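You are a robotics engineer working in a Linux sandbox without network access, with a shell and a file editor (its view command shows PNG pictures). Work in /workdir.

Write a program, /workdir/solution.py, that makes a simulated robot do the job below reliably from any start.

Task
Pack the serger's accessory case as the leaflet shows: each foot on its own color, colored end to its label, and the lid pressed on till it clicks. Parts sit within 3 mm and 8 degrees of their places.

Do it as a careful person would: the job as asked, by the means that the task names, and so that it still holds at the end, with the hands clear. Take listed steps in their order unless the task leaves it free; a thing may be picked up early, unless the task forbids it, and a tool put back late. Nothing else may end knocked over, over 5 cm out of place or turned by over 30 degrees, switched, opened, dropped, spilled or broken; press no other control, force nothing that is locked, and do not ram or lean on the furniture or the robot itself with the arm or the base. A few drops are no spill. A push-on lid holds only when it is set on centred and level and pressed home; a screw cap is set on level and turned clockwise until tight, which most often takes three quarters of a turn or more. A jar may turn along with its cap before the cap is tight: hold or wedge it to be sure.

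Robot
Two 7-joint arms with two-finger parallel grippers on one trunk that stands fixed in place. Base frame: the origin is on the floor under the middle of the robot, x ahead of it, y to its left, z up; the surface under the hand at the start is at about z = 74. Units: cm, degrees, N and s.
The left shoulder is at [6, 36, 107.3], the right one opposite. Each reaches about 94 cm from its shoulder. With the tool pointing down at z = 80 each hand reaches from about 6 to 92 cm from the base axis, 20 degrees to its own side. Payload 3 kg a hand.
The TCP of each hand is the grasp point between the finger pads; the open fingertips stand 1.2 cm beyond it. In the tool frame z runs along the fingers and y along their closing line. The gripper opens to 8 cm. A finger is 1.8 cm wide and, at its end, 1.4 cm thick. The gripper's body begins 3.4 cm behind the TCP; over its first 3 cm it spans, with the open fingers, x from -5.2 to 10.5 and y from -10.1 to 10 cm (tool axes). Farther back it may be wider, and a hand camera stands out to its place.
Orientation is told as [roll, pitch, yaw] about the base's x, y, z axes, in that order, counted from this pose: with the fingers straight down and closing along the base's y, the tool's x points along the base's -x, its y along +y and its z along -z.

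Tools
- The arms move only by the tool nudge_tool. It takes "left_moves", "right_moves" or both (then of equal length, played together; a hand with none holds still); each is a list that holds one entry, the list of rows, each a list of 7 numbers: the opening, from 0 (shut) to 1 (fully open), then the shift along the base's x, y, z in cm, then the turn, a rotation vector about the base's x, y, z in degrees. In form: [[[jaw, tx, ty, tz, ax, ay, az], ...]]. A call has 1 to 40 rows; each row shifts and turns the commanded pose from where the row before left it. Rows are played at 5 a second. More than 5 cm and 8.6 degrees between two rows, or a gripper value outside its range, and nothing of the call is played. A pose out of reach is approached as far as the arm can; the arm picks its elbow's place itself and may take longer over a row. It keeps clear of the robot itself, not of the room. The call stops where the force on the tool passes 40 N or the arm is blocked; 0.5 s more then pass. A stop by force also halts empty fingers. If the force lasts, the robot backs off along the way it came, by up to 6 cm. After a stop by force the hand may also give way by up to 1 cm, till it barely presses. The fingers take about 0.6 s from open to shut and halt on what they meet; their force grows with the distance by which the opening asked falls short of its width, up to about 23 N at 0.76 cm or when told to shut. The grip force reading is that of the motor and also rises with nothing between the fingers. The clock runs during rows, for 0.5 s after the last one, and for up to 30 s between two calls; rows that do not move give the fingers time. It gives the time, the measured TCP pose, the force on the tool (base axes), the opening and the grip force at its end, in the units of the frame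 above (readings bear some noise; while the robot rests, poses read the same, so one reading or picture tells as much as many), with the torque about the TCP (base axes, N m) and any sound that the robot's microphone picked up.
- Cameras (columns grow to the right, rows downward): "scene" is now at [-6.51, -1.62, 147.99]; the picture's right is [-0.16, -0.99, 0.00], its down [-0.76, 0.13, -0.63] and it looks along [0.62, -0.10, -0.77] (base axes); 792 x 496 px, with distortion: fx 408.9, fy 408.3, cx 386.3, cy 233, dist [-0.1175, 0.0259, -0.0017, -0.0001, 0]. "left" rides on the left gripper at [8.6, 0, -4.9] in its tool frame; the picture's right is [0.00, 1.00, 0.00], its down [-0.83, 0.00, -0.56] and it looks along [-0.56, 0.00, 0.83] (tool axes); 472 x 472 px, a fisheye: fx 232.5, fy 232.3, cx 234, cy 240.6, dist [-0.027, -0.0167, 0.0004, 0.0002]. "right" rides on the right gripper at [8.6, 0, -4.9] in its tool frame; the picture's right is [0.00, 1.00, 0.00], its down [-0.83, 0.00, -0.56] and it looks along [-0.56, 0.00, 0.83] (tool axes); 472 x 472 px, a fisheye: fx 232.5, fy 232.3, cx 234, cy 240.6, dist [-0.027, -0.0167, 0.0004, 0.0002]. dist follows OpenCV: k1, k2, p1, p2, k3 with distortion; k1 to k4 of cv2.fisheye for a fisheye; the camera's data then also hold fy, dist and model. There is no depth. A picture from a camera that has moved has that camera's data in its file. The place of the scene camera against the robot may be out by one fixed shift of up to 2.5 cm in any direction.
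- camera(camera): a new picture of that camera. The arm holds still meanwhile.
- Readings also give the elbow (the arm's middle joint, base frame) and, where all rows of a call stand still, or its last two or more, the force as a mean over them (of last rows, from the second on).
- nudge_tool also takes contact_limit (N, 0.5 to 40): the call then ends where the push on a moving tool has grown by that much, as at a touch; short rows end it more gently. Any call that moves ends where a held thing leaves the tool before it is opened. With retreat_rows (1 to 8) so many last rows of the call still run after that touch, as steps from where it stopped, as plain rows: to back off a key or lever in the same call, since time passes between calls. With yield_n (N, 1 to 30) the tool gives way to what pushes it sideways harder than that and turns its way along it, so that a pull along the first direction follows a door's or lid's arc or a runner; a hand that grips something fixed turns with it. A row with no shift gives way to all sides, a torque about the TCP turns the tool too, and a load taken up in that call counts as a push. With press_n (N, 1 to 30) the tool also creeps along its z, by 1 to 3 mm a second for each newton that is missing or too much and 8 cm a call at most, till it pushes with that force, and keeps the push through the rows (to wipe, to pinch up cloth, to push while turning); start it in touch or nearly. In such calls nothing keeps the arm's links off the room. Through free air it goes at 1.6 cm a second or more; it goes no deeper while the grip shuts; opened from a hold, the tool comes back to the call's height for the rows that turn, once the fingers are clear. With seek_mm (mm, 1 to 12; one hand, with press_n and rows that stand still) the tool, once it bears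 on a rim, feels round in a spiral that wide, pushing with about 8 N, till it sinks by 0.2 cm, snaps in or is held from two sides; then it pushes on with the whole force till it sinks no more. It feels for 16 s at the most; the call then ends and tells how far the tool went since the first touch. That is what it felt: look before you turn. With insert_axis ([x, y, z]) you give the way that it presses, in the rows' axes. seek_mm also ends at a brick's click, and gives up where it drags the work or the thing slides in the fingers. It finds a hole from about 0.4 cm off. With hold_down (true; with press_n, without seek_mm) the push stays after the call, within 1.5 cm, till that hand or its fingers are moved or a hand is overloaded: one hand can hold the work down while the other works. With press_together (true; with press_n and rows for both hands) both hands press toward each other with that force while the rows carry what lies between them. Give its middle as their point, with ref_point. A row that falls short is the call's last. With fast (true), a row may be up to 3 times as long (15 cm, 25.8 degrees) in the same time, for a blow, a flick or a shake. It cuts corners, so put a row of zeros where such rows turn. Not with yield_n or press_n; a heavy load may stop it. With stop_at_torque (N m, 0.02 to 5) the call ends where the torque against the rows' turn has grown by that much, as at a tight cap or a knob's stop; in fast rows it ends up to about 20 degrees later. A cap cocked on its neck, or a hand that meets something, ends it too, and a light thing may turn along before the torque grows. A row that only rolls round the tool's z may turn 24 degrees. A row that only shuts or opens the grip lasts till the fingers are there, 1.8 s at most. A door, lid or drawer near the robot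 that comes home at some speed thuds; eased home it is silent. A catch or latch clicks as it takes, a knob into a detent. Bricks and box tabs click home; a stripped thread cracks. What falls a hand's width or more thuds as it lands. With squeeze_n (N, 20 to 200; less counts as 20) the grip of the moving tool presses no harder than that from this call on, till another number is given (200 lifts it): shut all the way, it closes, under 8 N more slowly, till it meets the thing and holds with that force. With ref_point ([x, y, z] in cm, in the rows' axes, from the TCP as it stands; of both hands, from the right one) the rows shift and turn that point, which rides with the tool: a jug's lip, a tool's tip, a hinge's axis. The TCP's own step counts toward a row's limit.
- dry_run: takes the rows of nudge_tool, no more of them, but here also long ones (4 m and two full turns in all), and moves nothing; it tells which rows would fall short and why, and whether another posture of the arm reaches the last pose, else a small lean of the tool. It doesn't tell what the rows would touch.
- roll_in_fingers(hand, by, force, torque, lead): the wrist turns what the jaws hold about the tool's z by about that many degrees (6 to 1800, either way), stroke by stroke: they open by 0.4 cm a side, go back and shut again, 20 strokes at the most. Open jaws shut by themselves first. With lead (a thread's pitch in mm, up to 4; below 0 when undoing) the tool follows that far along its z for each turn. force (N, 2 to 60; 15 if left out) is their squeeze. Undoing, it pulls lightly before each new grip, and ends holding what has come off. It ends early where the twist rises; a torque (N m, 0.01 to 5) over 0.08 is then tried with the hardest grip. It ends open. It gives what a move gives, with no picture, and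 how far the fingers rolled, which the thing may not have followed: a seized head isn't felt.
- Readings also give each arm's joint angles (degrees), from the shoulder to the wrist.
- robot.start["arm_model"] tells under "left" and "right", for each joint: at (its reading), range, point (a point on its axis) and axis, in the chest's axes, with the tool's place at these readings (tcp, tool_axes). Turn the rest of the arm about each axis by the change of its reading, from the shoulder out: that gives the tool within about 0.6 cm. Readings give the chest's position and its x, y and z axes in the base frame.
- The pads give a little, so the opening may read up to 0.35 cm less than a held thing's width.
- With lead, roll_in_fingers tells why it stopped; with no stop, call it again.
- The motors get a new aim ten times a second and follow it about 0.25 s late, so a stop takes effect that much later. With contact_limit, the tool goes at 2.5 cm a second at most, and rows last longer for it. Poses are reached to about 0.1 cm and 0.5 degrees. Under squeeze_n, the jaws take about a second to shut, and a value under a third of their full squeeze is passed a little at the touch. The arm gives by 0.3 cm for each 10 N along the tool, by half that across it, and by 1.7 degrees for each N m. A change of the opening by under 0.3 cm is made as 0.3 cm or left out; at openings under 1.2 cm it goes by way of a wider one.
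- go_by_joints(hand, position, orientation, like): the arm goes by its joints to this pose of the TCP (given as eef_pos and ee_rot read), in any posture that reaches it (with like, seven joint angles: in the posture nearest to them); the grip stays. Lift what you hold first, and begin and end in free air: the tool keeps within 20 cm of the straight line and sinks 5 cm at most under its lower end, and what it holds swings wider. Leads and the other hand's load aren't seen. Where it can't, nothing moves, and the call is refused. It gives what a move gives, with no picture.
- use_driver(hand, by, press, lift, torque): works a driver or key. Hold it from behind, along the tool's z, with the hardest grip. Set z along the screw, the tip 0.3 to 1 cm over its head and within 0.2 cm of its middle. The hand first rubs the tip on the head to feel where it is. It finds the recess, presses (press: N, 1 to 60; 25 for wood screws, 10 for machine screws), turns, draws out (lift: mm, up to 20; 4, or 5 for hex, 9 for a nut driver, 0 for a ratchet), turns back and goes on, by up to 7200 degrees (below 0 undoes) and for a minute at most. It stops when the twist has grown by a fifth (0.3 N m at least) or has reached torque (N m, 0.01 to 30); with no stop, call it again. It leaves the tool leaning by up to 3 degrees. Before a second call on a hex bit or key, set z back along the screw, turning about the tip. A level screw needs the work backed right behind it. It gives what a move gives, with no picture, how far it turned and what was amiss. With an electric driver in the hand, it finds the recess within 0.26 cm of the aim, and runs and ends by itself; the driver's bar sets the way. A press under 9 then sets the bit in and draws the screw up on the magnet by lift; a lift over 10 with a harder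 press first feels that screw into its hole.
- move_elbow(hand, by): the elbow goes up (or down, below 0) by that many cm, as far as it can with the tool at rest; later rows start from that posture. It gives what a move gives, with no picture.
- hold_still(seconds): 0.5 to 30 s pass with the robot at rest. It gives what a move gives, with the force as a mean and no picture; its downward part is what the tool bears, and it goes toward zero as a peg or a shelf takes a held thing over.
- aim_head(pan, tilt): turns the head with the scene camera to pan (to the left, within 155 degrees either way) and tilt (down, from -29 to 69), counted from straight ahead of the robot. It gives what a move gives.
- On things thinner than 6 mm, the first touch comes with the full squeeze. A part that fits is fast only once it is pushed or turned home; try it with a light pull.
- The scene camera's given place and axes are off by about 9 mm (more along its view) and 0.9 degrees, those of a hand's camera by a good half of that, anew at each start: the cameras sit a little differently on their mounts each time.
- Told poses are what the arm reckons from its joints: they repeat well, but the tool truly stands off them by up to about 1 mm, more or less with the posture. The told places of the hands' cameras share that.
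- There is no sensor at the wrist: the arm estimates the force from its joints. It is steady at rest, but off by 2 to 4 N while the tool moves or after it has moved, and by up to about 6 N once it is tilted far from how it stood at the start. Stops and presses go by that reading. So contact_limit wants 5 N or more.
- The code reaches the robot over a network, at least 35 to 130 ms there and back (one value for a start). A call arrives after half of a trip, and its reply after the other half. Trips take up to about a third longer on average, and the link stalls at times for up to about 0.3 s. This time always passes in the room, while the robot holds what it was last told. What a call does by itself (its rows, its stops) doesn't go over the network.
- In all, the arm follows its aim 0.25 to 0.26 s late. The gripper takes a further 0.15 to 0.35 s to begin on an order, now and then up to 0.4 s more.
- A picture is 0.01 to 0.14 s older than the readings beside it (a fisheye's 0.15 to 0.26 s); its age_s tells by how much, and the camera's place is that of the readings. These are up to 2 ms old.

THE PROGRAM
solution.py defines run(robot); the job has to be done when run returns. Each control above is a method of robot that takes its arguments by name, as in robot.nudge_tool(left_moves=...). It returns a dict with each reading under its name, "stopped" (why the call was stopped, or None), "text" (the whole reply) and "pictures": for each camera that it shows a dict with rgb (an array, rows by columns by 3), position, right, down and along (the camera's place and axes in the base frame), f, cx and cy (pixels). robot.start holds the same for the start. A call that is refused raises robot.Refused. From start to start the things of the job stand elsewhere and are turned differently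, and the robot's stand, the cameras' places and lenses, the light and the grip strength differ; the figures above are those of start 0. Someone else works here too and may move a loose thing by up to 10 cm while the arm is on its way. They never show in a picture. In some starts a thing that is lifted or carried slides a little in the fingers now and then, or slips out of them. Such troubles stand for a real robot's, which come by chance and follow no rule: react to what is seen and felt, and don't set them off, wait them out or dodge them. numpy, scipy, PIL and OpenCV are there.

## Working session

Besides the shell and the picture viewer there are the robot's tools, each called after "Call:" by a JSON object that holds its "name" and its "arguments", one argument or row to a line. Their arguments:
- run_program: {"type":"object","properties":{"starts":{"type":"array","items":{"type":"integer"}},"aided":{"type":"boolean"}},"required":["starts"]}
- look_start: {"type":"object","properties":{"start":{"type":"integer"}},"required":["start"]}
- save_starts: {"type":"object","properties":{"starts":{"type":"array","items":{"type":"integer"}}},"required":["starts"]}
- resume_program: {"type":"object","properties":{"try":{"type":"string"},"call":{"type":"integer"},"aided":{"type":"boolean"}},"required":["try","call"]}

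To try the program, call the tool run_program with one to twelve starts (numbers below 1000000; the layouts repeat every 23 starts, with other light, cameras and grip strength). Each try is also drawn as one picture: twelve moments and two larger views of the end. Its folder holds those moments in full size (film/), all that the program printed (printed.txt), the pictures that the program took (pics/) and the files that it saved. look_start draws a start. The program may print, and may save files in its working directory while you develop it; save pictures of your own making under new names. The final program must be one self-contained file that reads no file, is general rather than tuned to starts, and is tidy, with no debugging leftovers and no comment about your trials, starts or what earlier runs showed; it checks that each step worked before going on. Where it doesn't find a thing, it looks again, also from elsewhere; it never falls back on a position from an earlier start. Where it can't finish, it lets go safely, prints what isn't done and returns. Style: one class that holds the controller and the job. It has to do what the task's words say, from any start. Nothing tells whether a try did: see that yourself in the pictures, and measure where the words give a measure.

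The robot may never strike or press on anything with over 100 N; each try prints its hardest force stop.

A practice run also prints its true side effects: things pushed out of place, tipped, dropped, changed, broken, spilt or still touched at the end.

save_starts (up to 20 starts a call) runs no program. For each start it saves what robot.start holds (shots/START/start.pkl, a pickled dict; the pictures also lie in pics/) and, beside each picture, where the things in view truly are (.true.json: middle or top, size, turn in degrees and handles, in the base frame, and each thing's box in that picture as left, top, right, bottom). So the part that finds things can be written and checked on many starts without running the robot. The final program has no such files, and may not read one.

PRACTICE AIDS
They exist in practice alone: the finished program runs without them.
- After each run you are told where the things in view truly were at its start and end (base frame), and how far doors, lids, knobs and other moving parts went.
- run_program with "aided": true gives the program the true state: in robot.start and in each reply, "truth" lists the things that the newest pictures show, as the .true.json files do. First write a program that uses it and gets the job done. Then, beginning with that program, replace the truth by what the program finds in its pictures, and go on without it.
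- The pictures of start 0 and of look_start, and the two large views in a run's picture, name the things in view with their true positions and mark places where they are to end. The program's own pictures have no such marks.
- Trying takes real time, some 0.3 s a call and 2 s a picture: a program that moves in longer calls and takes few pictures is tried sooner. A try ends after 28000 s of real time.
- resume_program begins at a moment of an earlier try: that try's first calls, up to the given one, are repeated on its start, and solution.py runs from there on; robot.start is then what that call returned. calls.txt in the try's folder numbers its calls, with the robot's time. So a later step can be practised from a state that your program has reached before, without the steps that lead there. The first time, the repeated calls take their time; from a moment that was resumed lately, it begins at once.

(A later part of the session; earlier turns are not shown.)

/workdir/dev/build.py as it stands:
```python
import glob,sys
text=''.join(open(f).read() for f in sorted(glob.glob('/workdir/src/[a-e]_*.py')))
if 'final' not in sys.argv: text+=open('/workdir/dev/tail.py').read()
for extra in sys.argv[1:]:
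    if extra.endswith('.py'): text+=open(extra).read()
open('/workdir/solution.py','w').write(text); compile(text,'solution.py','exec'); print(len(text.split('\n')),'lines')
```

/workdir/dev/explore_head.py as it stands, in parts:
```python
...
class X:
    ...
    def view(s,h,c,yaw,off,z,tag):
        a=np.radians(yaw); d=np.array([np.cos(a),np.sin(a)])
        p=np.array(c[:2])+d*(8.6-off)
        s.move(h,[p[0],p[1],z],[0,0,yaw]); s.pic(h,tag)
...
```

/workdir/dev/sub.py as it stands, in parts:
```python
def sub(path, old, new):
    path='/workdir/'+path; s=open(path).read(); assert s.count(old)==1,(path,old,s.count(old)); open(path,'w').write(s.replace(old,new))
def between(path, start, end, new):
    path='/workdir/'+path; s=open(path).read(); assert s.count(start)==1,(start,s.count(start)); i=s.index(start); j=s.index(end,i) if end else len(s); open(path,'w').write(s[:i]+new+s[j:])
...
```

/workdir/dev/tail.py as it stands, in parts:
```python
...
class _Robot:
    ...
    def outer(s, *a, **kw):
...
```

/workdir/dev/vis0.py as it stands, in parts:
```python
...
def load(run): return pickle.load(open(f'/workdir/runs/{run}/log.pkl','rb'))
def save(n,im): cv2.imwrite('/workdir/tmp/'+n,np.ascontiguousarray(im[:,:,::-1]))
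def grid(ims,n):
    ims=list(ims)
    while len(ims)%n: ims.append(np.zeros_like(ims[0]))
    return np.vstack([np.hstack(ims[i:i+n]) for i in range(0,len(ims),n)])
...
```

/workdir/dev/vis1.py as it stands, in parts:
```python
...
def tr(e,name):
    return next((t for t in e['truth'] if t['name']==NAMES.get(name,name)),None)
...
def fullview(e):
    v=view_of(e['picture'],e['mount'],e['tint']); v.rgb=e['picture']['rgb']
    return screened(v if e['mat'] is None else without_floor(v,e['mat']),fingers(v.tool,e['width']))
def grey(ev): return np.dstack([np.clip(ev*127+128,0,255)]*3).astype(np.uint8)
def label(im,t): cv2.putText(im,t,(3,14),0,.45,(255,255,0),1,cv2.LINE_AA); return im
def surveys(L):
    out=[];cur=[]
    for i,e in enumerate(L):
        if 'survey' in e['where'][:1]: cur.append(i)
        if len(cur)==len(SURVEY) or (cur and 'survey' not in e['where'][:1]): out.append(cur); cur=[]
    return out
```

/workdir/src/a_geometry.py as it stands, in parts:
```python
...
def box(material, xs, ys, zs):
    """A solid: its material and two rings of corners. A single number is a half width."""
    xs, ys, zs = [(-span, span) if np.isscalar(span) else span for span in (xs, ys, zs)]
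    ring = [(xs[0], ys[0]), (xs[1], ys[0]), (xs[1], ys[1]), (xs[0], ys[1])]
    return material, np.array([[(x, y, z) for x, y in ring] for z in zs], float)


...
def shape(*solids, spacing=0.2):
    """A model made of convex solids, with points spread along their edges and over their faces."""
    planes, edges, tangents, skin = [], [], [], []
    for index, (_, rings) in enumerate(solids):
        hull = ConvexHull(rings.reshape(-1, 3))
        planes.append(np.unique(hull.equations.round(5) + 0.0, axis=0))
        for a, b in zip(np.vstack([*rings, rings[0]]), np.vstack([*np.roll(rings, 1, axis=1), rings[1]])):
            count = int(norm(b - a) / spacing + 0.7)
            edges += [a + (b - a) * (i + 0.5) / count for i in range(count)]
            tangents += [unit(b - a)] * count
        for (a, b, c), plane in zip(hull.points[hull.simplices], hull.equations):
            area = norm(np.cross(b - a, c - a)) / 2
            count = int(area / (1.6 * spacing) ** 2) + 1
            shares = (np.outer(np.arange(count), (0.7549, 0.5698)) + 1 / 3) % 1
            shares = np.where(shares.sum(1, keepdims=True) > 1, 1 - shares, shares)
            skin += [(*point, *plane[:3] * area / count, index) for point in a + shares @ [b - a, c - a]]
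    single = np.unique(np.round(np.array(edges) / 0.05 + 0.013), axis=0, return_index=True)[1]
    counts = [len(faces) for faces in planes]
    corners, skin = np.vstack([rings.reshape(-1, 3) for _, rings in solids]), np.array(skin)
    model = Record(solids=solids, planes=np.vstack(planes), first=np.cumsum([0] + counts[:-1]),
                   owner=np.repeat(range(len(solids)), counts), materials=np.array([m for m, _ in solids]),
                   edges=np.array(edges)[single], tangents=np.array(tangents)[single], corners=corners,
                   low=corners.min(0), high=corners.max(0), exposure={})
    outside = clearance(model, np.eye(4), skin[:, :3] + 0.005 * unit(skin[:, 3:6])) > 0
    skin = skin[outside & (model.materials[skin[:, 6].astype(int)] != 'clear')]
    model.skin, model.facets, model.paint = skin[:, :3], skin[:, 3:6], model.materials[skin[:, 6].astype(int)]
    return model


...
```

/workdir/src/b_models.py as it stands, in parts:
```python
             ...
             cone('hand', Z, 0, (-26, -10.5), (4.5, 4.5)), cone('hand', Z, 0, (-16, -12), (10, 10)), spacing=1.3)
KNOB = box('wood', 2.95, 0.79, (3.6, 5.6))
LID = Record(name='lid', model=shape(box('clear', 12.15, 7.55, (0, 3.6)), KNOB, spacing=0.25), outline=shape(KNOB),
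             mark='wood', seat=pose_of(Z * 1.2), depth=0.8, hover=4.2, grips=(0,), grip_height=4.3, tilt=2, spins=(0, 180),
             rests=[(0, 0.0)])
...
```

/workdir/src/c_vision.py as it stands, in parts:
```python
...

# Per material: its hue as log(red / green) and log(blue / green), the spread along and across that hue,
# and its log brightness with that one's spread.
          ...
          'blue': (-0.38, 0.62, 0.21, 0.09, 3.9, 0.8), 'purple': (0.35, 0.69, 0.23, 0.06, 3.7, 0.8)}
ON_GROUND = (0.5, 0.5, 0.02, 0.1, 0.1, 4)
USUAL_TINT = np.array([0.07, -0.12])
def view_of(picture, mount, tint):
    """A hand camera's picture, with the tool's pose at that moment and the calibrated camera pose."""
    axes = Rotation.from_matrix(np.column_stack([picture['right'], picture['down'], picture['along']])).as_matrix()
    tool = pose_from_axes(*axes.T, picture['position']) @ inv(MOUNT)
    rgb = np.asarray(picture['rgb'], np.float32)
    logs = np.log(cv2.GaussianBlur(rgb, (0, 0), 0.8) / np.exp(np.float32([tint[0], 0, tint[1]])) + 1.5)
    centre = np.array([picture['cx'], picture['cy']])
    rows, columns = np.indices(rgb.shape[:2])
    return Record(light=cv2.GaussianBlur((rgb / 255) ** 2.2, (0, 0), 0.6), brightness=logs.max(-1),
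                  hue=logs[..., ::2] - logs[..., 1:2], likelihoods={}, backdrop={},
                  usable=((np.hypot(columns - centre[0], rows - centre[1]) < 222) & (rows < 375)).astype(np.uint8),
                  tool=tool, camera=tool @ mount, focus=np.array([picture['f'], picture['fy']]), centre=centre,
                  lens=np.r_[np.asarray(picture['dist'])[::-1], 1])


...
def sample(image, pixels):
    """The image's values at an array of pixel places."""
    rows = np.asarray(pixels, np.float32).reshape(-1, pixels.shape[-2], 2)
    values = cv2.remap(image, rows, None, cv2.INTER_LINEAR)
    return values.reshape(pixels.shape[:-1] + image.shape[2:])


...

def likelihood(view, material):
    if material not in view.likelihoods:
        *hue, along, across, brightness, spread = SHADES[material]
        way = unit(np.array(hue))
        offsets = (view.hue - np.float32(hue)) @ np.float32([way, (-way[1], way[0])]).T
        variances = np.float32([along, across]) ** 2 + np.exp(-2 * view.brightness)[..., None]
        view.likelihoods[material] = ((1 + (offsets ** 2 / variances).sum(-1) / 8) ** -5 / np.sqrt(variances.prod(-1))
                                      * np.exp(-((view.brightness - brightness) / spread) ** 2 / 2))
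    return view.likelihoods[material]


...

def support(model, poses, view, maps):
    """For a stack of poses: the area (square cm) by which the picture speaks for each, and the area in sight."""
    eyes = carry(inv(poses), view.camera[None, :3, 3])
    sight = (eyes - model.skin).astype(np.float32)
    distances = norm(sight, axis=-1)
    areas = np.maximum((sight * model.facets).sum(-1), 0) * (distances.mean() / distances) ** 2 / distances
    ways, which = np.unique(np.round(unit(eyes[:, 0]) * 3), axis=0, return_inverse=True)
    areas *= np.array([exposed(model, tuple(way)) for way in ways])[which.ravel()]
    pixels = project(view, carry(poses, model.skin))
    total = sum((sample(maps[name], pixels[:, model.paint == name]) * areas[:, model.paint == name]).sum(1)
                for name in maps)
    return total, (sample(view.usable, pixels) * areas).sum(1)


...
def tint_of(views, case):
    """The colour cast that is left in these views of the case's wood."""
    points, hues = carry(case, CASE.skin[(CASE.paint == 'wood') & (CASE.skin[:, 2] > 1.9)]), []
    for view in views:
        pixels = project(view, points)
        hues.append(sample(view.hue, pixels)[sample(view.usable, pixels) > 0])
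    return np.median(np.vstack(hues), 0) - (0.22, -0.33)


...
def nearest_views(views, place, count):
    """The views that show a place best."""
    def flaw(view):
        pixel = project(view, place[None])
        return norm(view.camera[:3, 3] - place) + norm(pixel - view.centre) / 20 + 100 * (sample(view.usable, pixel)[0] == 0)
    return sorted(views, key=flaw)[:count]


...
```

```bash
cd /workdir && cat dev/vis1.py dev/shades.py dev/pix.py dev/labels.py dev/tail.py; python3 dev/shades.py
```

```text
exec(open('/workdir/dev/vis0.py').read())
def newview(e):
    v=view_of(e['picture'],e['mount'],e['tint']); rgb=e['picture']['rgb']
    v=screened(v,fingers(v.tool,e['width'])); v.rgb=rgb; return v
NAMES={'lid':'accessory case lid','case':'accessory case'}
def tr(e,name):
    return next((t for t in e['truth'] if t['name']==NAMES.get(name,name)),None)
def others(e,name=None):
    poses={**e['poses'],**{n:e['case']@THINGS[n].seat for n in e['packed']}}
    return [(THINGS[n].outline,p) for n,p in poses.items() if n!=name]
def draw(im,A,view,model,pose,colour=(0,255,255),found=True,reach=2):
    e=find_edges(model,pose,view,reach)
    for p,f in zip(project(view,carry(pose,e.points)),e.found):
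        cv2.circle(im,tuple(np.round((A@[*p,1])*8).astype(int)),9,colour,-1,cv2.LINE_AA,3)
        if found: cv2.circle(im,tuple(np.round((A@[*f,1])*8).astype(int)),7,(255,0,255),-1,cv2.LINE_AA,3)
def zoom(view,c,half,size,gain=1.3):
    k=size/(2*half); A=np.array([[k,0,size/2-k*c[0]],[0,k,size/2-k*c[1]]])
    return np.clip(cv2.warpAffine(view.rgb,A,(size,size),flags=cv2.INTER_CUBIC)*float(gain),0,255).astype(np.uint8),A
import json
def picview(run,name,mount,tint):
    p=json.load(open(f'/workdir/runs/{run}/pics/{name}.json')); p['rgb']=cv2.imread(f'/workdir/runs/{run}/pics/{name}.png')[:,:,::-1].copy()
    m=moved(MOUNT,mount[:3],mount[3:]); v=view_of(p,m,np.array(tint)); v=screened(v,fingers(v.tool,8)); v.rgb=p['rgb']; return v
def packer(e):
    p=Packer.__new__(Packer); p.case,p.mat,p.leaflet,p.poses,p.packed=e['case'],e['mat'],e['leaflet'],dict(e['poses']),list(e['packed']); return p
def fullview(e):
    v=view_of(e['picture'],e['mount'],e['tint']); v.rgb=e['picture']['rgb']
    return screened(v if e['mat'] is None else without_floor(v,e['mat']),fingers(v.tool,e['width']))
def grey(ev): return np.dstack([np.clip(ev*127+128,0,255)]*3).astype(np.uint8)
def label(im,t): cv2.putText(im,t,(3,14),0,.45,(255,255,0),1,cv2.LINE_AA); return im
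def surveys(L):
    out=[];cur=[]
    for i,e in enumerate(L):
        if 'survey' in e['where'][:1]: cur.append(i)
        if len(cur)==len(SURVEY) or (cur and 'survey' not in e['where'][:1]): out.append(cur); cur=[]
    return out
exec(open('/workdir/dev/labels.py').read().split("if __name__")[0])
S=np.load('/workdir/tmp/pix.npy')
def tfit(x,nu=6):
    m=np.median(x,0); C=np.diag((1.5*np.median(abs(x-m),0))**2)
    for _ in range(30):
        d2=np.einsum('ni,ij,nj->n',x-m,inv(C),x-m); w=(nu+3)/(nu+d2)*(d2<40); m=w@x/w.sum(); C=((x-m).T*w)@(x-m)/(d2<40).sum()
    return m,C
groups={'table':['table'],'mat':['mat'],'wood':['wood','knob'],'veiled mat':['vmat'],'veiled table':['vtable'],'felt':['felt'],'white':['white','label'],'steel':['steel'],'black':['black'],'cream':['cream'],'brass':['brass'],'pink':['pink']}
groups.update({c:[c,c,'f'+c] for c in ['red','orange','yellow','green','blue','purple']})
out=[]
for n,g in groups.items():
    x=np.vstack([S[S[:,0]==CL.index(k)][:,1:4] for k in g])
    if n=='table': x=x[x[:,0]>0]
    if n=='felt': x=x[x[:,1]>-.2]
    if n in FOOT_COLOURS: x=x[norm(x[:,:2],axis=1)>.2]
    m,C=tfit(x); C=C+np.diag([.012**2,.012**2,.15**2]); s=np.sqrt(np.diag(C)); R=C/np.outer(s,s)
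    out.append("'%s': ((%.2f, %.2f, %.1f), (%.3f, %.3f, %.2f), (%.1f, %.1f, %.1f))"%(n,*m,*s,R[0,1],R[0,2],R[1,2])); print(out[-1], np.linalg.eigvalsh(R.round(1)).min().round(2))
exec(open('/workdir/dev/labels.py').read().split("if __name__")[0])
def samples(per=120):
    rng=np.random.default_rng(0); rows=[]
    for f in sorted(glob.glob('/workdir/tmp/labels_*.pkl')):
        for n,(e,lab) in enumerate(pickle.load(open(f,'rb'))):
            v=view_of(e['picture'],e['mount'],e['tint'])
            # local level from labelled mat/table
            ref=np.where(lab==2,3.9,np.where(lab==1,4.75,0)).astype(np.float32); w=(ref>0).astype(np.float32)
            lev=cv2.GaussianBlur((v.brightness-ref)*w,(0,0),20)/(cv2.GaussianBlur(w,(0,0),20)+1e-4)
            for k in range(1,len(CL)):
                ys,xs=np.nonzero(lab==k)
                if not len(ys): continue
                j=rng.choice(len(ys),min(len(ys)//2+1,per*(4 if k<3 else 1)),replace=False); ys,xs=ys[j],xs[j]
                rows.append(np.c_[np.full(len(ys),k),v.hue[ys,xs],v.brightness[ys,xs],lev[ys,xs],np.full(len(ys),hash(f)%1000)])
    return np.vstack(rows)
if __name__=='__main__':
    S=samples(); np.save('/workdir/tmp/pix.npy',S)
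    for k,n in enumerate(CL):
        s=S[S[:,0]==k]
        if len(s): print('%-8s %6d hue %s %s  b %s rel %s'%(n,len(s),np.percentile(s[:,1],(5,50,95)).round(2),np.percentile(s[:,2],(5,50,95)).round(2),np.percentile(s[:,3],(5,50,95)).round(1),np.percentile(s[:,3]-s[:,4],(5,50,95)).round(1)))
"""label maps for logged pictures -> tmp/labels_RUN.pkl : list of (look index, label image, names)"""
exec(open('/workdir/dev/vis1.py').read())
from multiprocessing import Pool
CL=['none','table','mat','wood','felt','white','steel','black','cream','brass','pink','red','orange','yellow','green','blue','purple','knob','vmat','vtable','label','fred','forange','fyellow','fgreen','fblue','fpurple']
def true_pose(thing,t):
    mid=(thing.model.low*(1,1,0)+thing.model.high)/2
    return pose_of(np.array(t['centre'])-mid*Z,Z*(t['yaw']+(90 if 'foot' in thing.name else 0)))@pose_of(-mid*(1,1,0))
def paint(lab,depth,v,rays,model,pose,names):
    m=silhouette(v,[carry(pose,model.corners)])>0
    if not m.any(): return
    d,f=cast(model,pose,v.camera[:3,3],rays[m]); ids=np.array([CL.index(names(x)) for x in model.materials])[model.owner[f]]
    near=d<depth[m]; l=lab[m]; l[near]=ids[near]; lab[m]=l; depth[m]=np.minimum(d,depth[m])
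def one(e):
    v=fullview(e); rays=rays_of(v,np.dstack(np.indices(v.usable.shape)[::-1])); eye=v.camera[:3,3]
    g=eye+rays*((74-eye[2])/np.minimum(rays[...,2:],-1e-3)); loc=carry(inv(e['mat']),g)
    lab=np.where(in_work_area(g,e['mat'],2)&(loc[...,1]>-40),1,0).astype(np.uint8); depth=np.full(lab.shape,1e3)
    paint(lab,depth,v,rays,MAT,e['mat'],lambda x:'mat')
    t=tr(e,'case')
    if t:
        P=fit(CASE,pose_of((*t['centre'][:2],74.9),Z*t['yaw']),[v],ON_GROUND)
        paint(lab,depth,v,rays,CASE,P,lambda x:{'white':'label','wood':'wood','felt':'felt'}.get(x,'f'+x))
    for th in THINGS.values():
        t=tr(e,th.name)
        if not t: continue
        P=true_pose(th,t)
        if t['tilt']>1 or norm(P[:3,3]-eye)>40:
            lab[silhouette(v,[np.array(t['centre'])+box('',*[th.model.high[:2].max()]*2,3)[1].reshape(-1,3)])>0]=0; continue
        P=fit(th.outline,P,[v],(.15,.15,.02,.1,.1,1),reaches=(4,3,2))
        if th is LID:
            top=cast(shape(box('x',11,6.4,(3.5,3.6)),spacing=5),P,eye,rays.reshape(-1,3))[0].reshape(lab.shape)<1e3
            inner=top&(cast(shape(box('x',11,6.4,(0,.1)),spacing=5),P,eye,rays.reshape(-1,3))[0].reshape(lab.shape)<1e3)
            new=np.where(lab==2,CL.index('vmat'),np.where(lab==1,CL.index('vtable'),0))
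            lab[silhouette(v,[carry(P,th.model.corners)])>0]=0; lab[inner]=new[inner]
            paint(lab,depth,v,rays,th.outline,P,lambda x:'knob')
        else: paint(lab,depth,v,rays,th.model,P,lambda x:x)
    lf=e['leaflet']
    lab[silhouette(v,[carry(e['mat'],LEAFLET_ROW.corners) if lf is None else carry(lf,LEAFLET.corners*(1,1.05,1.05)-X)])>0]=0
    lab[v.usable==0]=0
    k=np.ones((3,3),np.uint8); lab[cv2.erode(lab,k)!=cv2.dilate(lab,k)]=0
    return lab
def do(run):
    L=load(run); first=surveys(L)[0]; out=[]
    L=[dict(e) for e in L]
    for i in first: L[i]['leaflet']=L[first[-1]+1]['leaflet']; L[i]['mat']=L[first[-1]+1]['mat']
    app=[i for i,e in enumerate(L) if e['where'][0] in('approach','hunt') and e['held'] is None][:40]
    for i in first+app:
        try: out.append((i,one(L[i])))
        except Exception as x: print(run,i,x)
    pickle.dump([(L[i],lab) for i,lab in out],open(f'/workdir/tmp/labels_{run}.pkl','wb')); return len(out)
if __name__=='__main__':
    with Pool(2) as p: print(p.map(do,sys.argv[1:]))


# ---- development tracing
import pickle as _pickle, time as _time, sys as _sys, traceback as _tb
np.set_printoptions(precision=2, suppress=True, linewidth=200)
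_LOG, _TRUTH, _TROUBLES = [], {}, []
_NAMES = {'lid': 'accessory case lid', 'case': 'accessory case'}
_OUT = open('trace.txt', 'w')


def _say(*a): print(*a, file=_OUT, flush=True)


def _true(name):
    return _TRUTH.get(_NAMES.get(name, name))


def _err(thing, pose):
    t = _true(thing.name)
    if not t: return ''
    e = (carry(pose, (thing.model.low * (1, 1, 0) + thing.model.high) / 2) - t['centre']) @ pose_of(turn=Z * heading(pose[:3, 0]))[:3, :3]
    dy = (heading(pose[:3, 0]) - t['yaw'] - (90 if 'foot' in thing.name else 0) + 180) % 360 - 180
    if len(getattr(thing, 'spins', ())) > 1: dy = (dy + 90) % 180 - 90
    return 'err %s dyaw %.1f tilt %.1f/%d' % (e, 0 if thing.name == 'thimble' else dy, angle(pose[:3, 2], Z), t['tilt'])


class _Robot:
    def __init__(s, r): s.r, s.start, s.Refused, s.n, s.t, s.elbow, s.thing = r, r.start, r.Refused, 0, 0, 0, None
    def __getattr__(s, name):
        def call(**kw):
            reply = getattr(s.r, name)(**kw); s.n += 1; s.t = reply.get('time', s.t)
            if name == 'camera':
                s.picture = reply['pictures']; s.truth = reply.get('truth', [])
                for t in s.truth:
                    o = _TRUTH.get(t['name'])
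                    if o and norm(np.subtract(o['centre'], t['centre'])) > 0.25 and t['name'] != _NAMES.get(getattr(s, 'thing', 0), getattr(s, 'thing', 0)):
                        _say('      MOVED', t['name'], o['centre'], '->', t['centre'], o['yaw'], t['yaw'], t['tilt'])
                    _TRUTH[t['name']] = t
            if name == 'nudge_tool':
                s.elbow = max(s.elbow, reply['left_elbow'][1])
                if reply['stopped'] or reply.get('heard') or 'short' in reply['text']:
                    _say('      !', s.n, reply['stopped'], reply.get('heard'), [l[:160] for l in reply['text'].split('\n') if 'short' in l])
            if name == 'dry_run' and 'fall short' in reply['text']: _say('      dry:', reply['text'][:170].replace('\n', ' '))
            return reply
        return call


def _trace(name, after=None):
    inner = getattr(Packer, name)
    def outer(s, *a, **kw):
        t0 = _time.process_time()
        try: result = inner(s, *a, **kw)
        except Exception as e:
            if not hasattr(e, 'told'):
                e.told = 1; _say('%4d %5.0fs %s TROUBLE in %s: %s' % (s.robot.n, s.robot.t, s.hand[0], name, e)); _TROUBLES.append('%s: %s' % (getattr(s.robot, 'thing', ''), e))
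            raise
        text = after(s, result, *a, **kw) if after else ''
        if text is not None: _say('%4d %5.0fs %s %s %s (%.1fs)' % (s.robot.n, s.robot.t, s.hand[0], name, text, _time.process_time() - t0))
        return result
    setattr(Packer, name, outer)


def _looked(s, view):
    f, names = _sys._getframe(2), []
    while f and len(names) < 3:
        if f.f_code.co_name not in ('outer', '<listcomp>', '<lambda>', 'look_at', 'look', '_named'): names.append(f.f_code.co_name)
        f = f.f_back
    _LOG.append(dict(call=s.robot.n, where=names, hand=s.hand, picture=s.robot.picture[s.hand], truth=s.robot.truth, mount=s.arm.mount, tint=s.arm.tint,
                     width=s.width(), case=s.case, mat=s.mat, leaflet=s.leaflet, poses=dict(s.poses), packed=list(s.packed), thing=getattr(s.robot, 'thing', None),
                     held=s.load and s.load.held, joints=s.reading[s.hand + '_joint angles']))


def _planned(s, p, thing):
    if p is None: return 'NO PLAN'
    pose = s.poses[thing.name]
    a, b = posture(p.hand, p.grasp), posture(p.hand, p.goal); ax = abs(p.held[1, :3]).argmax()
    return '%s ax%d skew %.0f pitch %.0f roll %.0f open %.1f/%.1f str %.1f tw %.0f -> %s pitch %.0f tw %.0f' % (
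        'direct' if p.direct else 'RELOC', ax, min(angle(pose[:3, ax], p.grasp[:3, 1]), angle(-pose[:3, ax], p.grasp[:3, 1])) * (thing.name != 'thimble'),
        np.degrees(np.arcsin(p.grasp[2, 0])), np.degrees(np.arcsin(p.grasp[2, 1])), p.opening, p.width, a.stretch, a.twist, (p.goal @ p.held)[:2, 3].round(), np.degrees(np.arcsin(p.goal[2, 0])), b.twist)


def _measured(s, goal):
    if goal is None: return 'CASE LOST'
    d = np.r_[change(np.eye(4), inv(_LOG[-1]['held']) @ s.load.held)]
    return 'held change %s %s; goal %s; case %s' % (d, _err(s.load.thing, s.tool() @ s.load.held), np.r_[change(moved(s.tool(), -s.load.thing.hover * Z), goal)][[0, 1, 2, 5]], _err(EMPTY_CASE, s.case))


_trace('picture', _looked)
_trace('get_bearings', lambda s, r: 'case %s mat %s' % (_err(EMPTY_CASE, s.case) or s.case[:3, 3], s.mat[:3, 3]))
_trace('calibrate_camera', lambda s, r: '%s tint %s %s' % (np.r_[change(MOUNT, s.arm.mount)], s.arm.tint, _err(EMPTY_CASE, s.case)))
_trace('survey', lambda s, r: 'mat %s leaflet %s true %s' % (s.mat[:3, 3], None if s.leaflet is None else carry(s.leaflet, X * 9.65), (_true('accessory case leaflet') or {}).get('centre')))
_trace('note', lambda s, r, thing, g: '%s %s' % (thing.name, g and 'w %.1f at %s %s' % (g.worth, g.pose[:3, 3].round(1), _err(thing, g.pose))))
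_trace('sight', lambda s, r, thing, views: None if r else thing.name + ' NOT THERE')
_trace('choose_plan', _planned)
_trace('pick', lambda s, r, p: 'width %.2f/%.2f' % (s.width(), p.width))
_trace('measure_load', _measured)
_trace('press', lambda s, r, goal, h: 'to %.2f: z %.2f F %.1f' % (h, r, s.push()))
_trace('is_seated', lambda s, r, thing, views: '%s %s %s %s' % (thing.name, r, _err(thing, s.case @ thing.seat), getattr(s, 'last', '')))
for _n in ('hunt', 'find_case_again', 'set_down'): _trace(_n)
for _n in ('travel', 'approach', 'lower_into_seat', 'bring_over_seat', 'check_seat', 'attempt', 'set_up', 'inspect', 'get_clear', 'withdraw'): _trace(_n, lambda *a, **k: None)
_attempt = Packer.attempt
def _named(s, thing):
    s.robot.thing = thing.name; _say('--', thing.name, 'failures', s.failures)
    return _attempt(s, thing)
Packer.attempt = _named


def run(robot):
    r = _Robot(robot)
    try:
        Packer(r).do_job()
    except Exception:
        _tb.print_exc(file=_sys.stdout)
    print('END time %.0f calls %d pictures %d cpu %.0f troubles %d %s' % (r.t, r.n, len(_LOG), _time.process_time(), len(_TROUBLES), '; '.join(dict.fromkeys(_TROUBLES))[:300]))
    _pickle.dump(_LOG, open('log.pkl', 'wb'))
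'table': ((0.14, -0.22, 4.7), (0.023, 0.034, 0.30), (-0.6, -0.4, 0.3)) 0.39
'mat': ((-0.30, -0.04, 4.2), (0.038, 0.021, 0.29), (0.4, -0.2, 0.2)) 0.45
'wood': ((0.21, -0.35, 4.7), (0.041, 0.080, 0.41), (-0.7, -0.1, 0.4)) 0.23
'veiled mat': ((-0.19, 0.01, 4.4), (0.032, 0.019, 0.19), (0.4, -0.2, -0.1)) 0.59
'veiled table': ((-0.03, -0.05, 4.5), (0.092, 0.061, 0.28), (-0.9, 0.6, -0.7)) 0.09
'felt': ((0.09, -0.04, 4.1), (0.042, 0.065, 0.25), (-0.9, 0.2, -0.3)) 0.09
'white': ((0.00, 0.01, 4.9), (0.021, 0.027, 0.33), (-0.6, -0.3, 0.4)) 0.39
'steel': ((0.00, 0.03, 4.6), (0.045, 0.053, 0.50), (-0.5, -0.4, 0.6)) 0.38
'black': ((-0.01, -0.01, 3.3), (0.106, 0.090, 0.52), (-0.2, 0.1, 0.5)) 0.42
'cream': ((0.07, -0.39, 4.4), (0.050, 0.087, 0.47), (-0.4, -0.1, 0.6)) 0.32
'brass': ((0.27, -1.08, 4.4), (0.111, 0.268, 0.43), (-0.5, 0.2, 0.4)) 0.25
'pink': ((0.49, 0.24, 4.8), (0.057, 0.032, 0.47), (0.3, -0.3, 0.3)) 0.4
'red': ((1.08, -0.09, 4.4), (0.274, 0.138, 0.45), (-0.2, -0.3, 0.4)) 0.58
'orange': ((0.66, -0.78, 4.5), (0.121, 0.333, 0.46), (-0.8, -0.4, 0.4)) 0.2
'yellow': ((0.27, -1.16, 4.6), (0.062, 0.437, 0.42), (-0.8, -0.6, 0.3)) 0.13
'green': ((-0.70, -0.65, 3.9), (0.239, 0.172, 0.50), (0.6, 0.3, 0.5)) 0.35
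'blue': ((-0.31, 0.59, 4.3), (0.160, 0.131, 0.50), (-0.9, -0.2, 0.2)) 0.1
'purple': ((0.36, 0.69, 4.2), (0.106, 0.167, 0.52), (0.8, -0.4, -0.2)) 0.17
```

```bash
cd /workdir && cp -r src tmp/src_before_shades && cat dev/sub.py dev/vis0.py | head -70 && cat > tmp/edit1.py <<'EOF'
exec(open('/workdir/dev/sub.py').read())
between(c, "# Per material: its hue", "ON_GROUND =", '''# Colours as log(red / green), log(blue / green) and log(brightness): their means, spreads and correlations.
SHADES = {'table': ((0.14, -0.22, 4.7), (0.025, 0.035, 0.35), (-0.6, -0.4, 0.3)),
          'mat': ((-0.30, -0.04, 4.1), (0.04, 0.025, 0.35), (0.4, -0.2, 0.2)),
          'wood': ((0.21, -0.35, 4.7), (0.04, 0.08, 0.41), (-0.7, -0.1, 0.4)),
          'veiled mat': ((-0.19, 0.01, 4.4), (0.035, 0.025, 0.3), (0.4, -0.2, -0.1)),
          'veiled table': ((0.03, -0.07, 4.6), (0.035, 0.04, 0.3), (-0.6, 0, 0)),
          'felt': ((0.09, -0.04, 4.1), (0.04, 0.065, 0.3), (-0.8, 0.2, -0.3)),
          'white': ((0.0, 0.01, 4.9), (0.022, 0.028, 0.35), (-0.6, -0.3, 0.4)),
          'steel': ((0.0, 0.03, 4.6), (0.045, 0.053, 0.5), (-0.5, -0.4, 0.6)),
          'black': ((-0.01, -0.01, 3.3), (0.1, 0.09, 0.52), (-0.2, 0.1, 0.5)),
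          'cream': ((0.07, -0.39, 4.4), (0.05, 0.087, 0.47), (-0.4, -0.1, 0.6)),
          'brass': ((0.27, -1.08, 4.4), (0.11, 0.27, 0.43), (-0.5, 0.2, 0.4)),
          'pink': ((0.49, 0.24, 4.8), (0.057, 0.032, 0.47), (0.3, -0.3, 0.3)),
          'red': ((1.08, -0.09, 4.4), (0.27, 0.14, 0.45), (-0.2, -0.3, 0.4)),
          'orange': ((0.66, -0.78, 4.5), (0.12, 0.33, 0.46), (-0.8, -0.4, 0.4)),
          'yellow': ((0.27, -1.16, 4.6), (0.062, 0.44, 0.42), (-0.8, -0.6, 0.3)),
          'green': ((-0.70, -0.65, 3.9), (0.24, 0.17, 0.5), (0.6, 0.3, 0.5)),
          'blue': ((-0.31, 0.59, 4.3), (0.16, 0.13, 0.5), (-0.85, -0.2, 0.2)),
          'purple': ((0.36, 0.69, 4.2), (0.11, 0.17, 0.52), (0.8, -0.4, -0.2))}
# Materials that can show in more shades than their own.
LOOKS = {'knob': ('wood', 'table'), 'clear': ('veiled mat', 'veiled table')}
''')
sub(c, '''0.6), brightness=logs.max(-1),
                  hue=logs[..., ::2] - logs[..., 1:2], likelihoods={}, backdrop={},''', '''0.6), likelihoods={}, backdrop={},
                  colour=np.dstack([logs[..., ::2] - logs[..., 1:2], logs.max(-1)]),''')
between(c, "def likelihood(", "def support(", '''def likelihood(view, shade):
    if shade not in view.likelihoods:
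        mean, spread, (a, b, c) = SHADES[shade]
        whitening = np.float32(inv(np.linalg.cholesky(np.outer(spread, spread) * [[1, a, b], [a, 1, c], [b, c, 1]])))
        distances = cv2.transform(cv2.transform(view.colour - np.float32(mean), whitening) ** 2, np.ones((1, 3)))
        view.likelihoods[shade] = (1 + distances / 6) ** -4.5 * np.linalg.det(whitening)
    return view.likelihoods[shade]


def evidence(view, material):
    """Per pixel, from -1 to 1: whether it shows this material rather than another. Steel mirrors what is round it,
    and the clear lid is faint, so these say less."""
    looks = LOOKS.get(material, [material])
    own = sum(likelihood(view, shade) for shade in looks)
    other = 1 + sum(likelihood(view, shade) * (1 if shade in ('table', 'mat', 'wood') else 0.15)
                    for shade in SHADES if shade not in looks)
    other = other + sum(likelihood(view, shade) * mask for shade, mask in view.backdrop.items())
    verdict = (own - other) / (own + other)
    return {'steel': 0.4 * verdict + 0.2, 'clear': 0.05 * verdict}.get(material, verdict) * view.usable


''')
sub(c, "sample(view.hue, pixels)[sample(view.usable, pixels) > 0])", "sample(view.colour, pixels)[sample(view.usable, pixels) > 0, :2])")
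sub(a, "skin = skin[outside & (model.materials[skin[:, 6].astype(int)] != 'clear')]", "skin = skin[outside]")
sub(b, "KNOB = box('wood'", "KNOB = box('knob'")
sub(b, "KNOB, spacing=0.25), outline=shape(KNOB),\n             mark='wood'", "KNOB, spacing=0.5), outline=shape(KNOB),\n             mark='knob'")
EOF
python3 tmp/edit1.py && python3 dev/build.py && cat > tmp/ev.py <<'EOF'
exec(open('/workdir/dev/vis1.py').read())
import time
ims=[]
for run,k in (('017_start1',None),('011_start2',None),('017_start22',None),('017_start13',None)):
    L=load(run); s=surveys(L)[0]
    t=next(tr(L[i],'lid') for i in s if tr(L[i],'lid'))
    vs=[fullview(L[i]) for i in s]; v=nearest_views(vs,np.array(t['centre']),1)[0]
    t0=time.time(); e1=evidence(v,'knob'); t1=time.time(); e2=evidence(v,'clear')*20; print(t1-t0,time.time()-t1,e1.dtype)
    ims+=[label(v.rgb.copy(),run),grey(e1),grey(e2)]
save('ev.png',cv2.resize(grid(ims,3),None,fx=.7,fy=.7))
EOF
python3 tmp/ev.py
```

```text
def sub(path, old, new):
    path='/workdir/'+path; s=open(path).read(); assert s.count(old)==1,(path,old,s.count(old)); open(path,'w').write(s.replace(old,new))
def between(path, start, end, new):
    path='/workdir/'+path; s=open(path).read(); assert s.count(start)==1,(start,s.count(start)); i=s.index(start); j=s.index(end,i) if end else len(s); open(path,'w').write(s[:i]+new+s[j:])
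a,b,c,d,e,tail='src/a_geometry.py','src/b_models.py','src/c_vision.py','src/d_planning.py','src/e_packer.py','dev/tail.py'
import glob,pickle,time,sys
for _f in sorted(glob.glob('/workdir/src/[a-e]_*.py')): exec(compile(open(_f).read(),_f,'exec'))
np.set_printoptions(precision=3,suppress=True,linewidth=170)
def load(run): return pickle.load(open(f'/workdir/runs/{run}/log.pkl','rb'))
def save(n,im): cv2.imwrite('/workdir/tmp/'+n,np.ascontiguousarray(im[:,:,::-1]))
def grid(ims,n):
    ims=list(ims)
    while len(ims)%n: ims.append(np.zeros_like(ims[0]))
    return np.vstack([np.hstack(ims[i:i+n]) for i in range(0,len(ims),n)])
def tool_pose(r,h):
    p=np.eye(4); p[:3,:3]=Rotation.from_euler('xyz',r[h+'_ee_rot'],degrees=True).as_matrix()@np.diag([-1.,1,-1]); p[:3,3]=r[h+'_eef_pos']; return p
def truth_pose(t): return pose_of([*t['centre'][:2],t['foot_top_z'][0]],[0,0,t['yaw']])
def truths(L):
    T={}
    for l in L:
        for t in l[2]['truth']: T.setdefault(t['name'],t)
    return T
def crop(view,centre,half,size,model=None,pose=None,found=False,gain=1):
    """magnified picture around a point with the model's visible edges"""
    c=project(view,np.array([centre]))[0]; k=size/(2*half)
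    A=np.array([[k,0,size/2-k*c[0]],[0,k,size/2-k*c[1]]]); im=cv2.warpAffine(view.rgb,A,(size,size),flags=cv2.INTER_CUBIC)
    im=np.clip(im*float(gain),0,255).astype(np.uint8)
    if model is not None:
        e=find_edges(model,pose,view,2)
        for p,f in zip(project(view,carry(pose,e.points)),e.found):
            cv2.circle(im,tuple(np.round((A@[*p,1])*8).astype(int)),8,(0,255,255),-1,cv2.LINE_AA,3)
            if found: cv2.circle(im,tuple(np.round((A@[*f,1])*8).astype(int)),6,(255,0,255),-1,cv2.LINE_AA,3)
    return im
RUNS=['009_start%d'%s for s in (1,2,4,6,8,9,12,16,20,22)]
def bounds_report(model,obs,reach=2.5,quiet=False):
    """obs: list of (pose,view). robust shift of each box bound"""
    E=[(find_edges(model,p,v,reach),p,v) for p,v in obs]; out={}
    for i,(mat,rings) in enumerate(model.solids):
        lo,hi=rings.reshape(-1,3).min(0),rings.reshape(-1,3).max(0); line=[]
        for ax in range(3):
            for val in (lo[ax],hi[ax]):
                G=[];S=[];W=[]
                for e,p,v in E:
                    if not len(e.points): continue
                    sel=(abs(e.points[:,ax]-val)<.015)&(e.points>lo-.02).all(1)&(e.points<hi+.02).all(1)
                    if not sel.any(): continue
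                    g=edge_gaps(e,p,v); s=(edge_gaps(e,p@pose_of(np.eye(3)[ax]*.01),v)-g)/.01
                    G+=list(g[sel]);S+=list(s[sel]);W+=list(e.weights[sel])
                G,S,W=map(np.array,(G,S,W))
                if len(G)<10 or (W*S*S).sum()<300: line.append('%6.2f (  --- )'%val); continue
                d=0
                for _ in range(20):
                    w=W*W/(1+((G+S*d)/.5)**2); d=-(w*S*G).sum()/(w*S*S).sum()
                line.append('%6.2f (%6.2f)'%(val,val+d)); out[i,ax,val]=val+d
        if not quiet: print('%-7s'%mat,' '.join(line))
    return out
PART={p.name:p for p in PARTS}
def part_truth(t):
    return pose_of([*t['centre'][:2],t['foot_top_z'][0]],[0,0,t['yaw']+(90 if 'foot' in t['name'] else 0)])
def mounts(): return pickle.load(open('/workdir/tmp/calib.pkl','rb'))
def mkview(r,h,mount,tint=USUAL_TINT):
    v=view_of(r['pictures'][h],mount,tint); v.rgb=r['pictures'][h]['rgb']; v.opening=r[h+'_grip_width']; return v
1451 lines
0.03131866455078125 0.0013964176177978516 float32
0.03468751907348633 0.0014939308166503906 float32
0.02959132194519043 0.0012924671173095703 float32
0.032643795013427734 0.001459360122680664 float32
```

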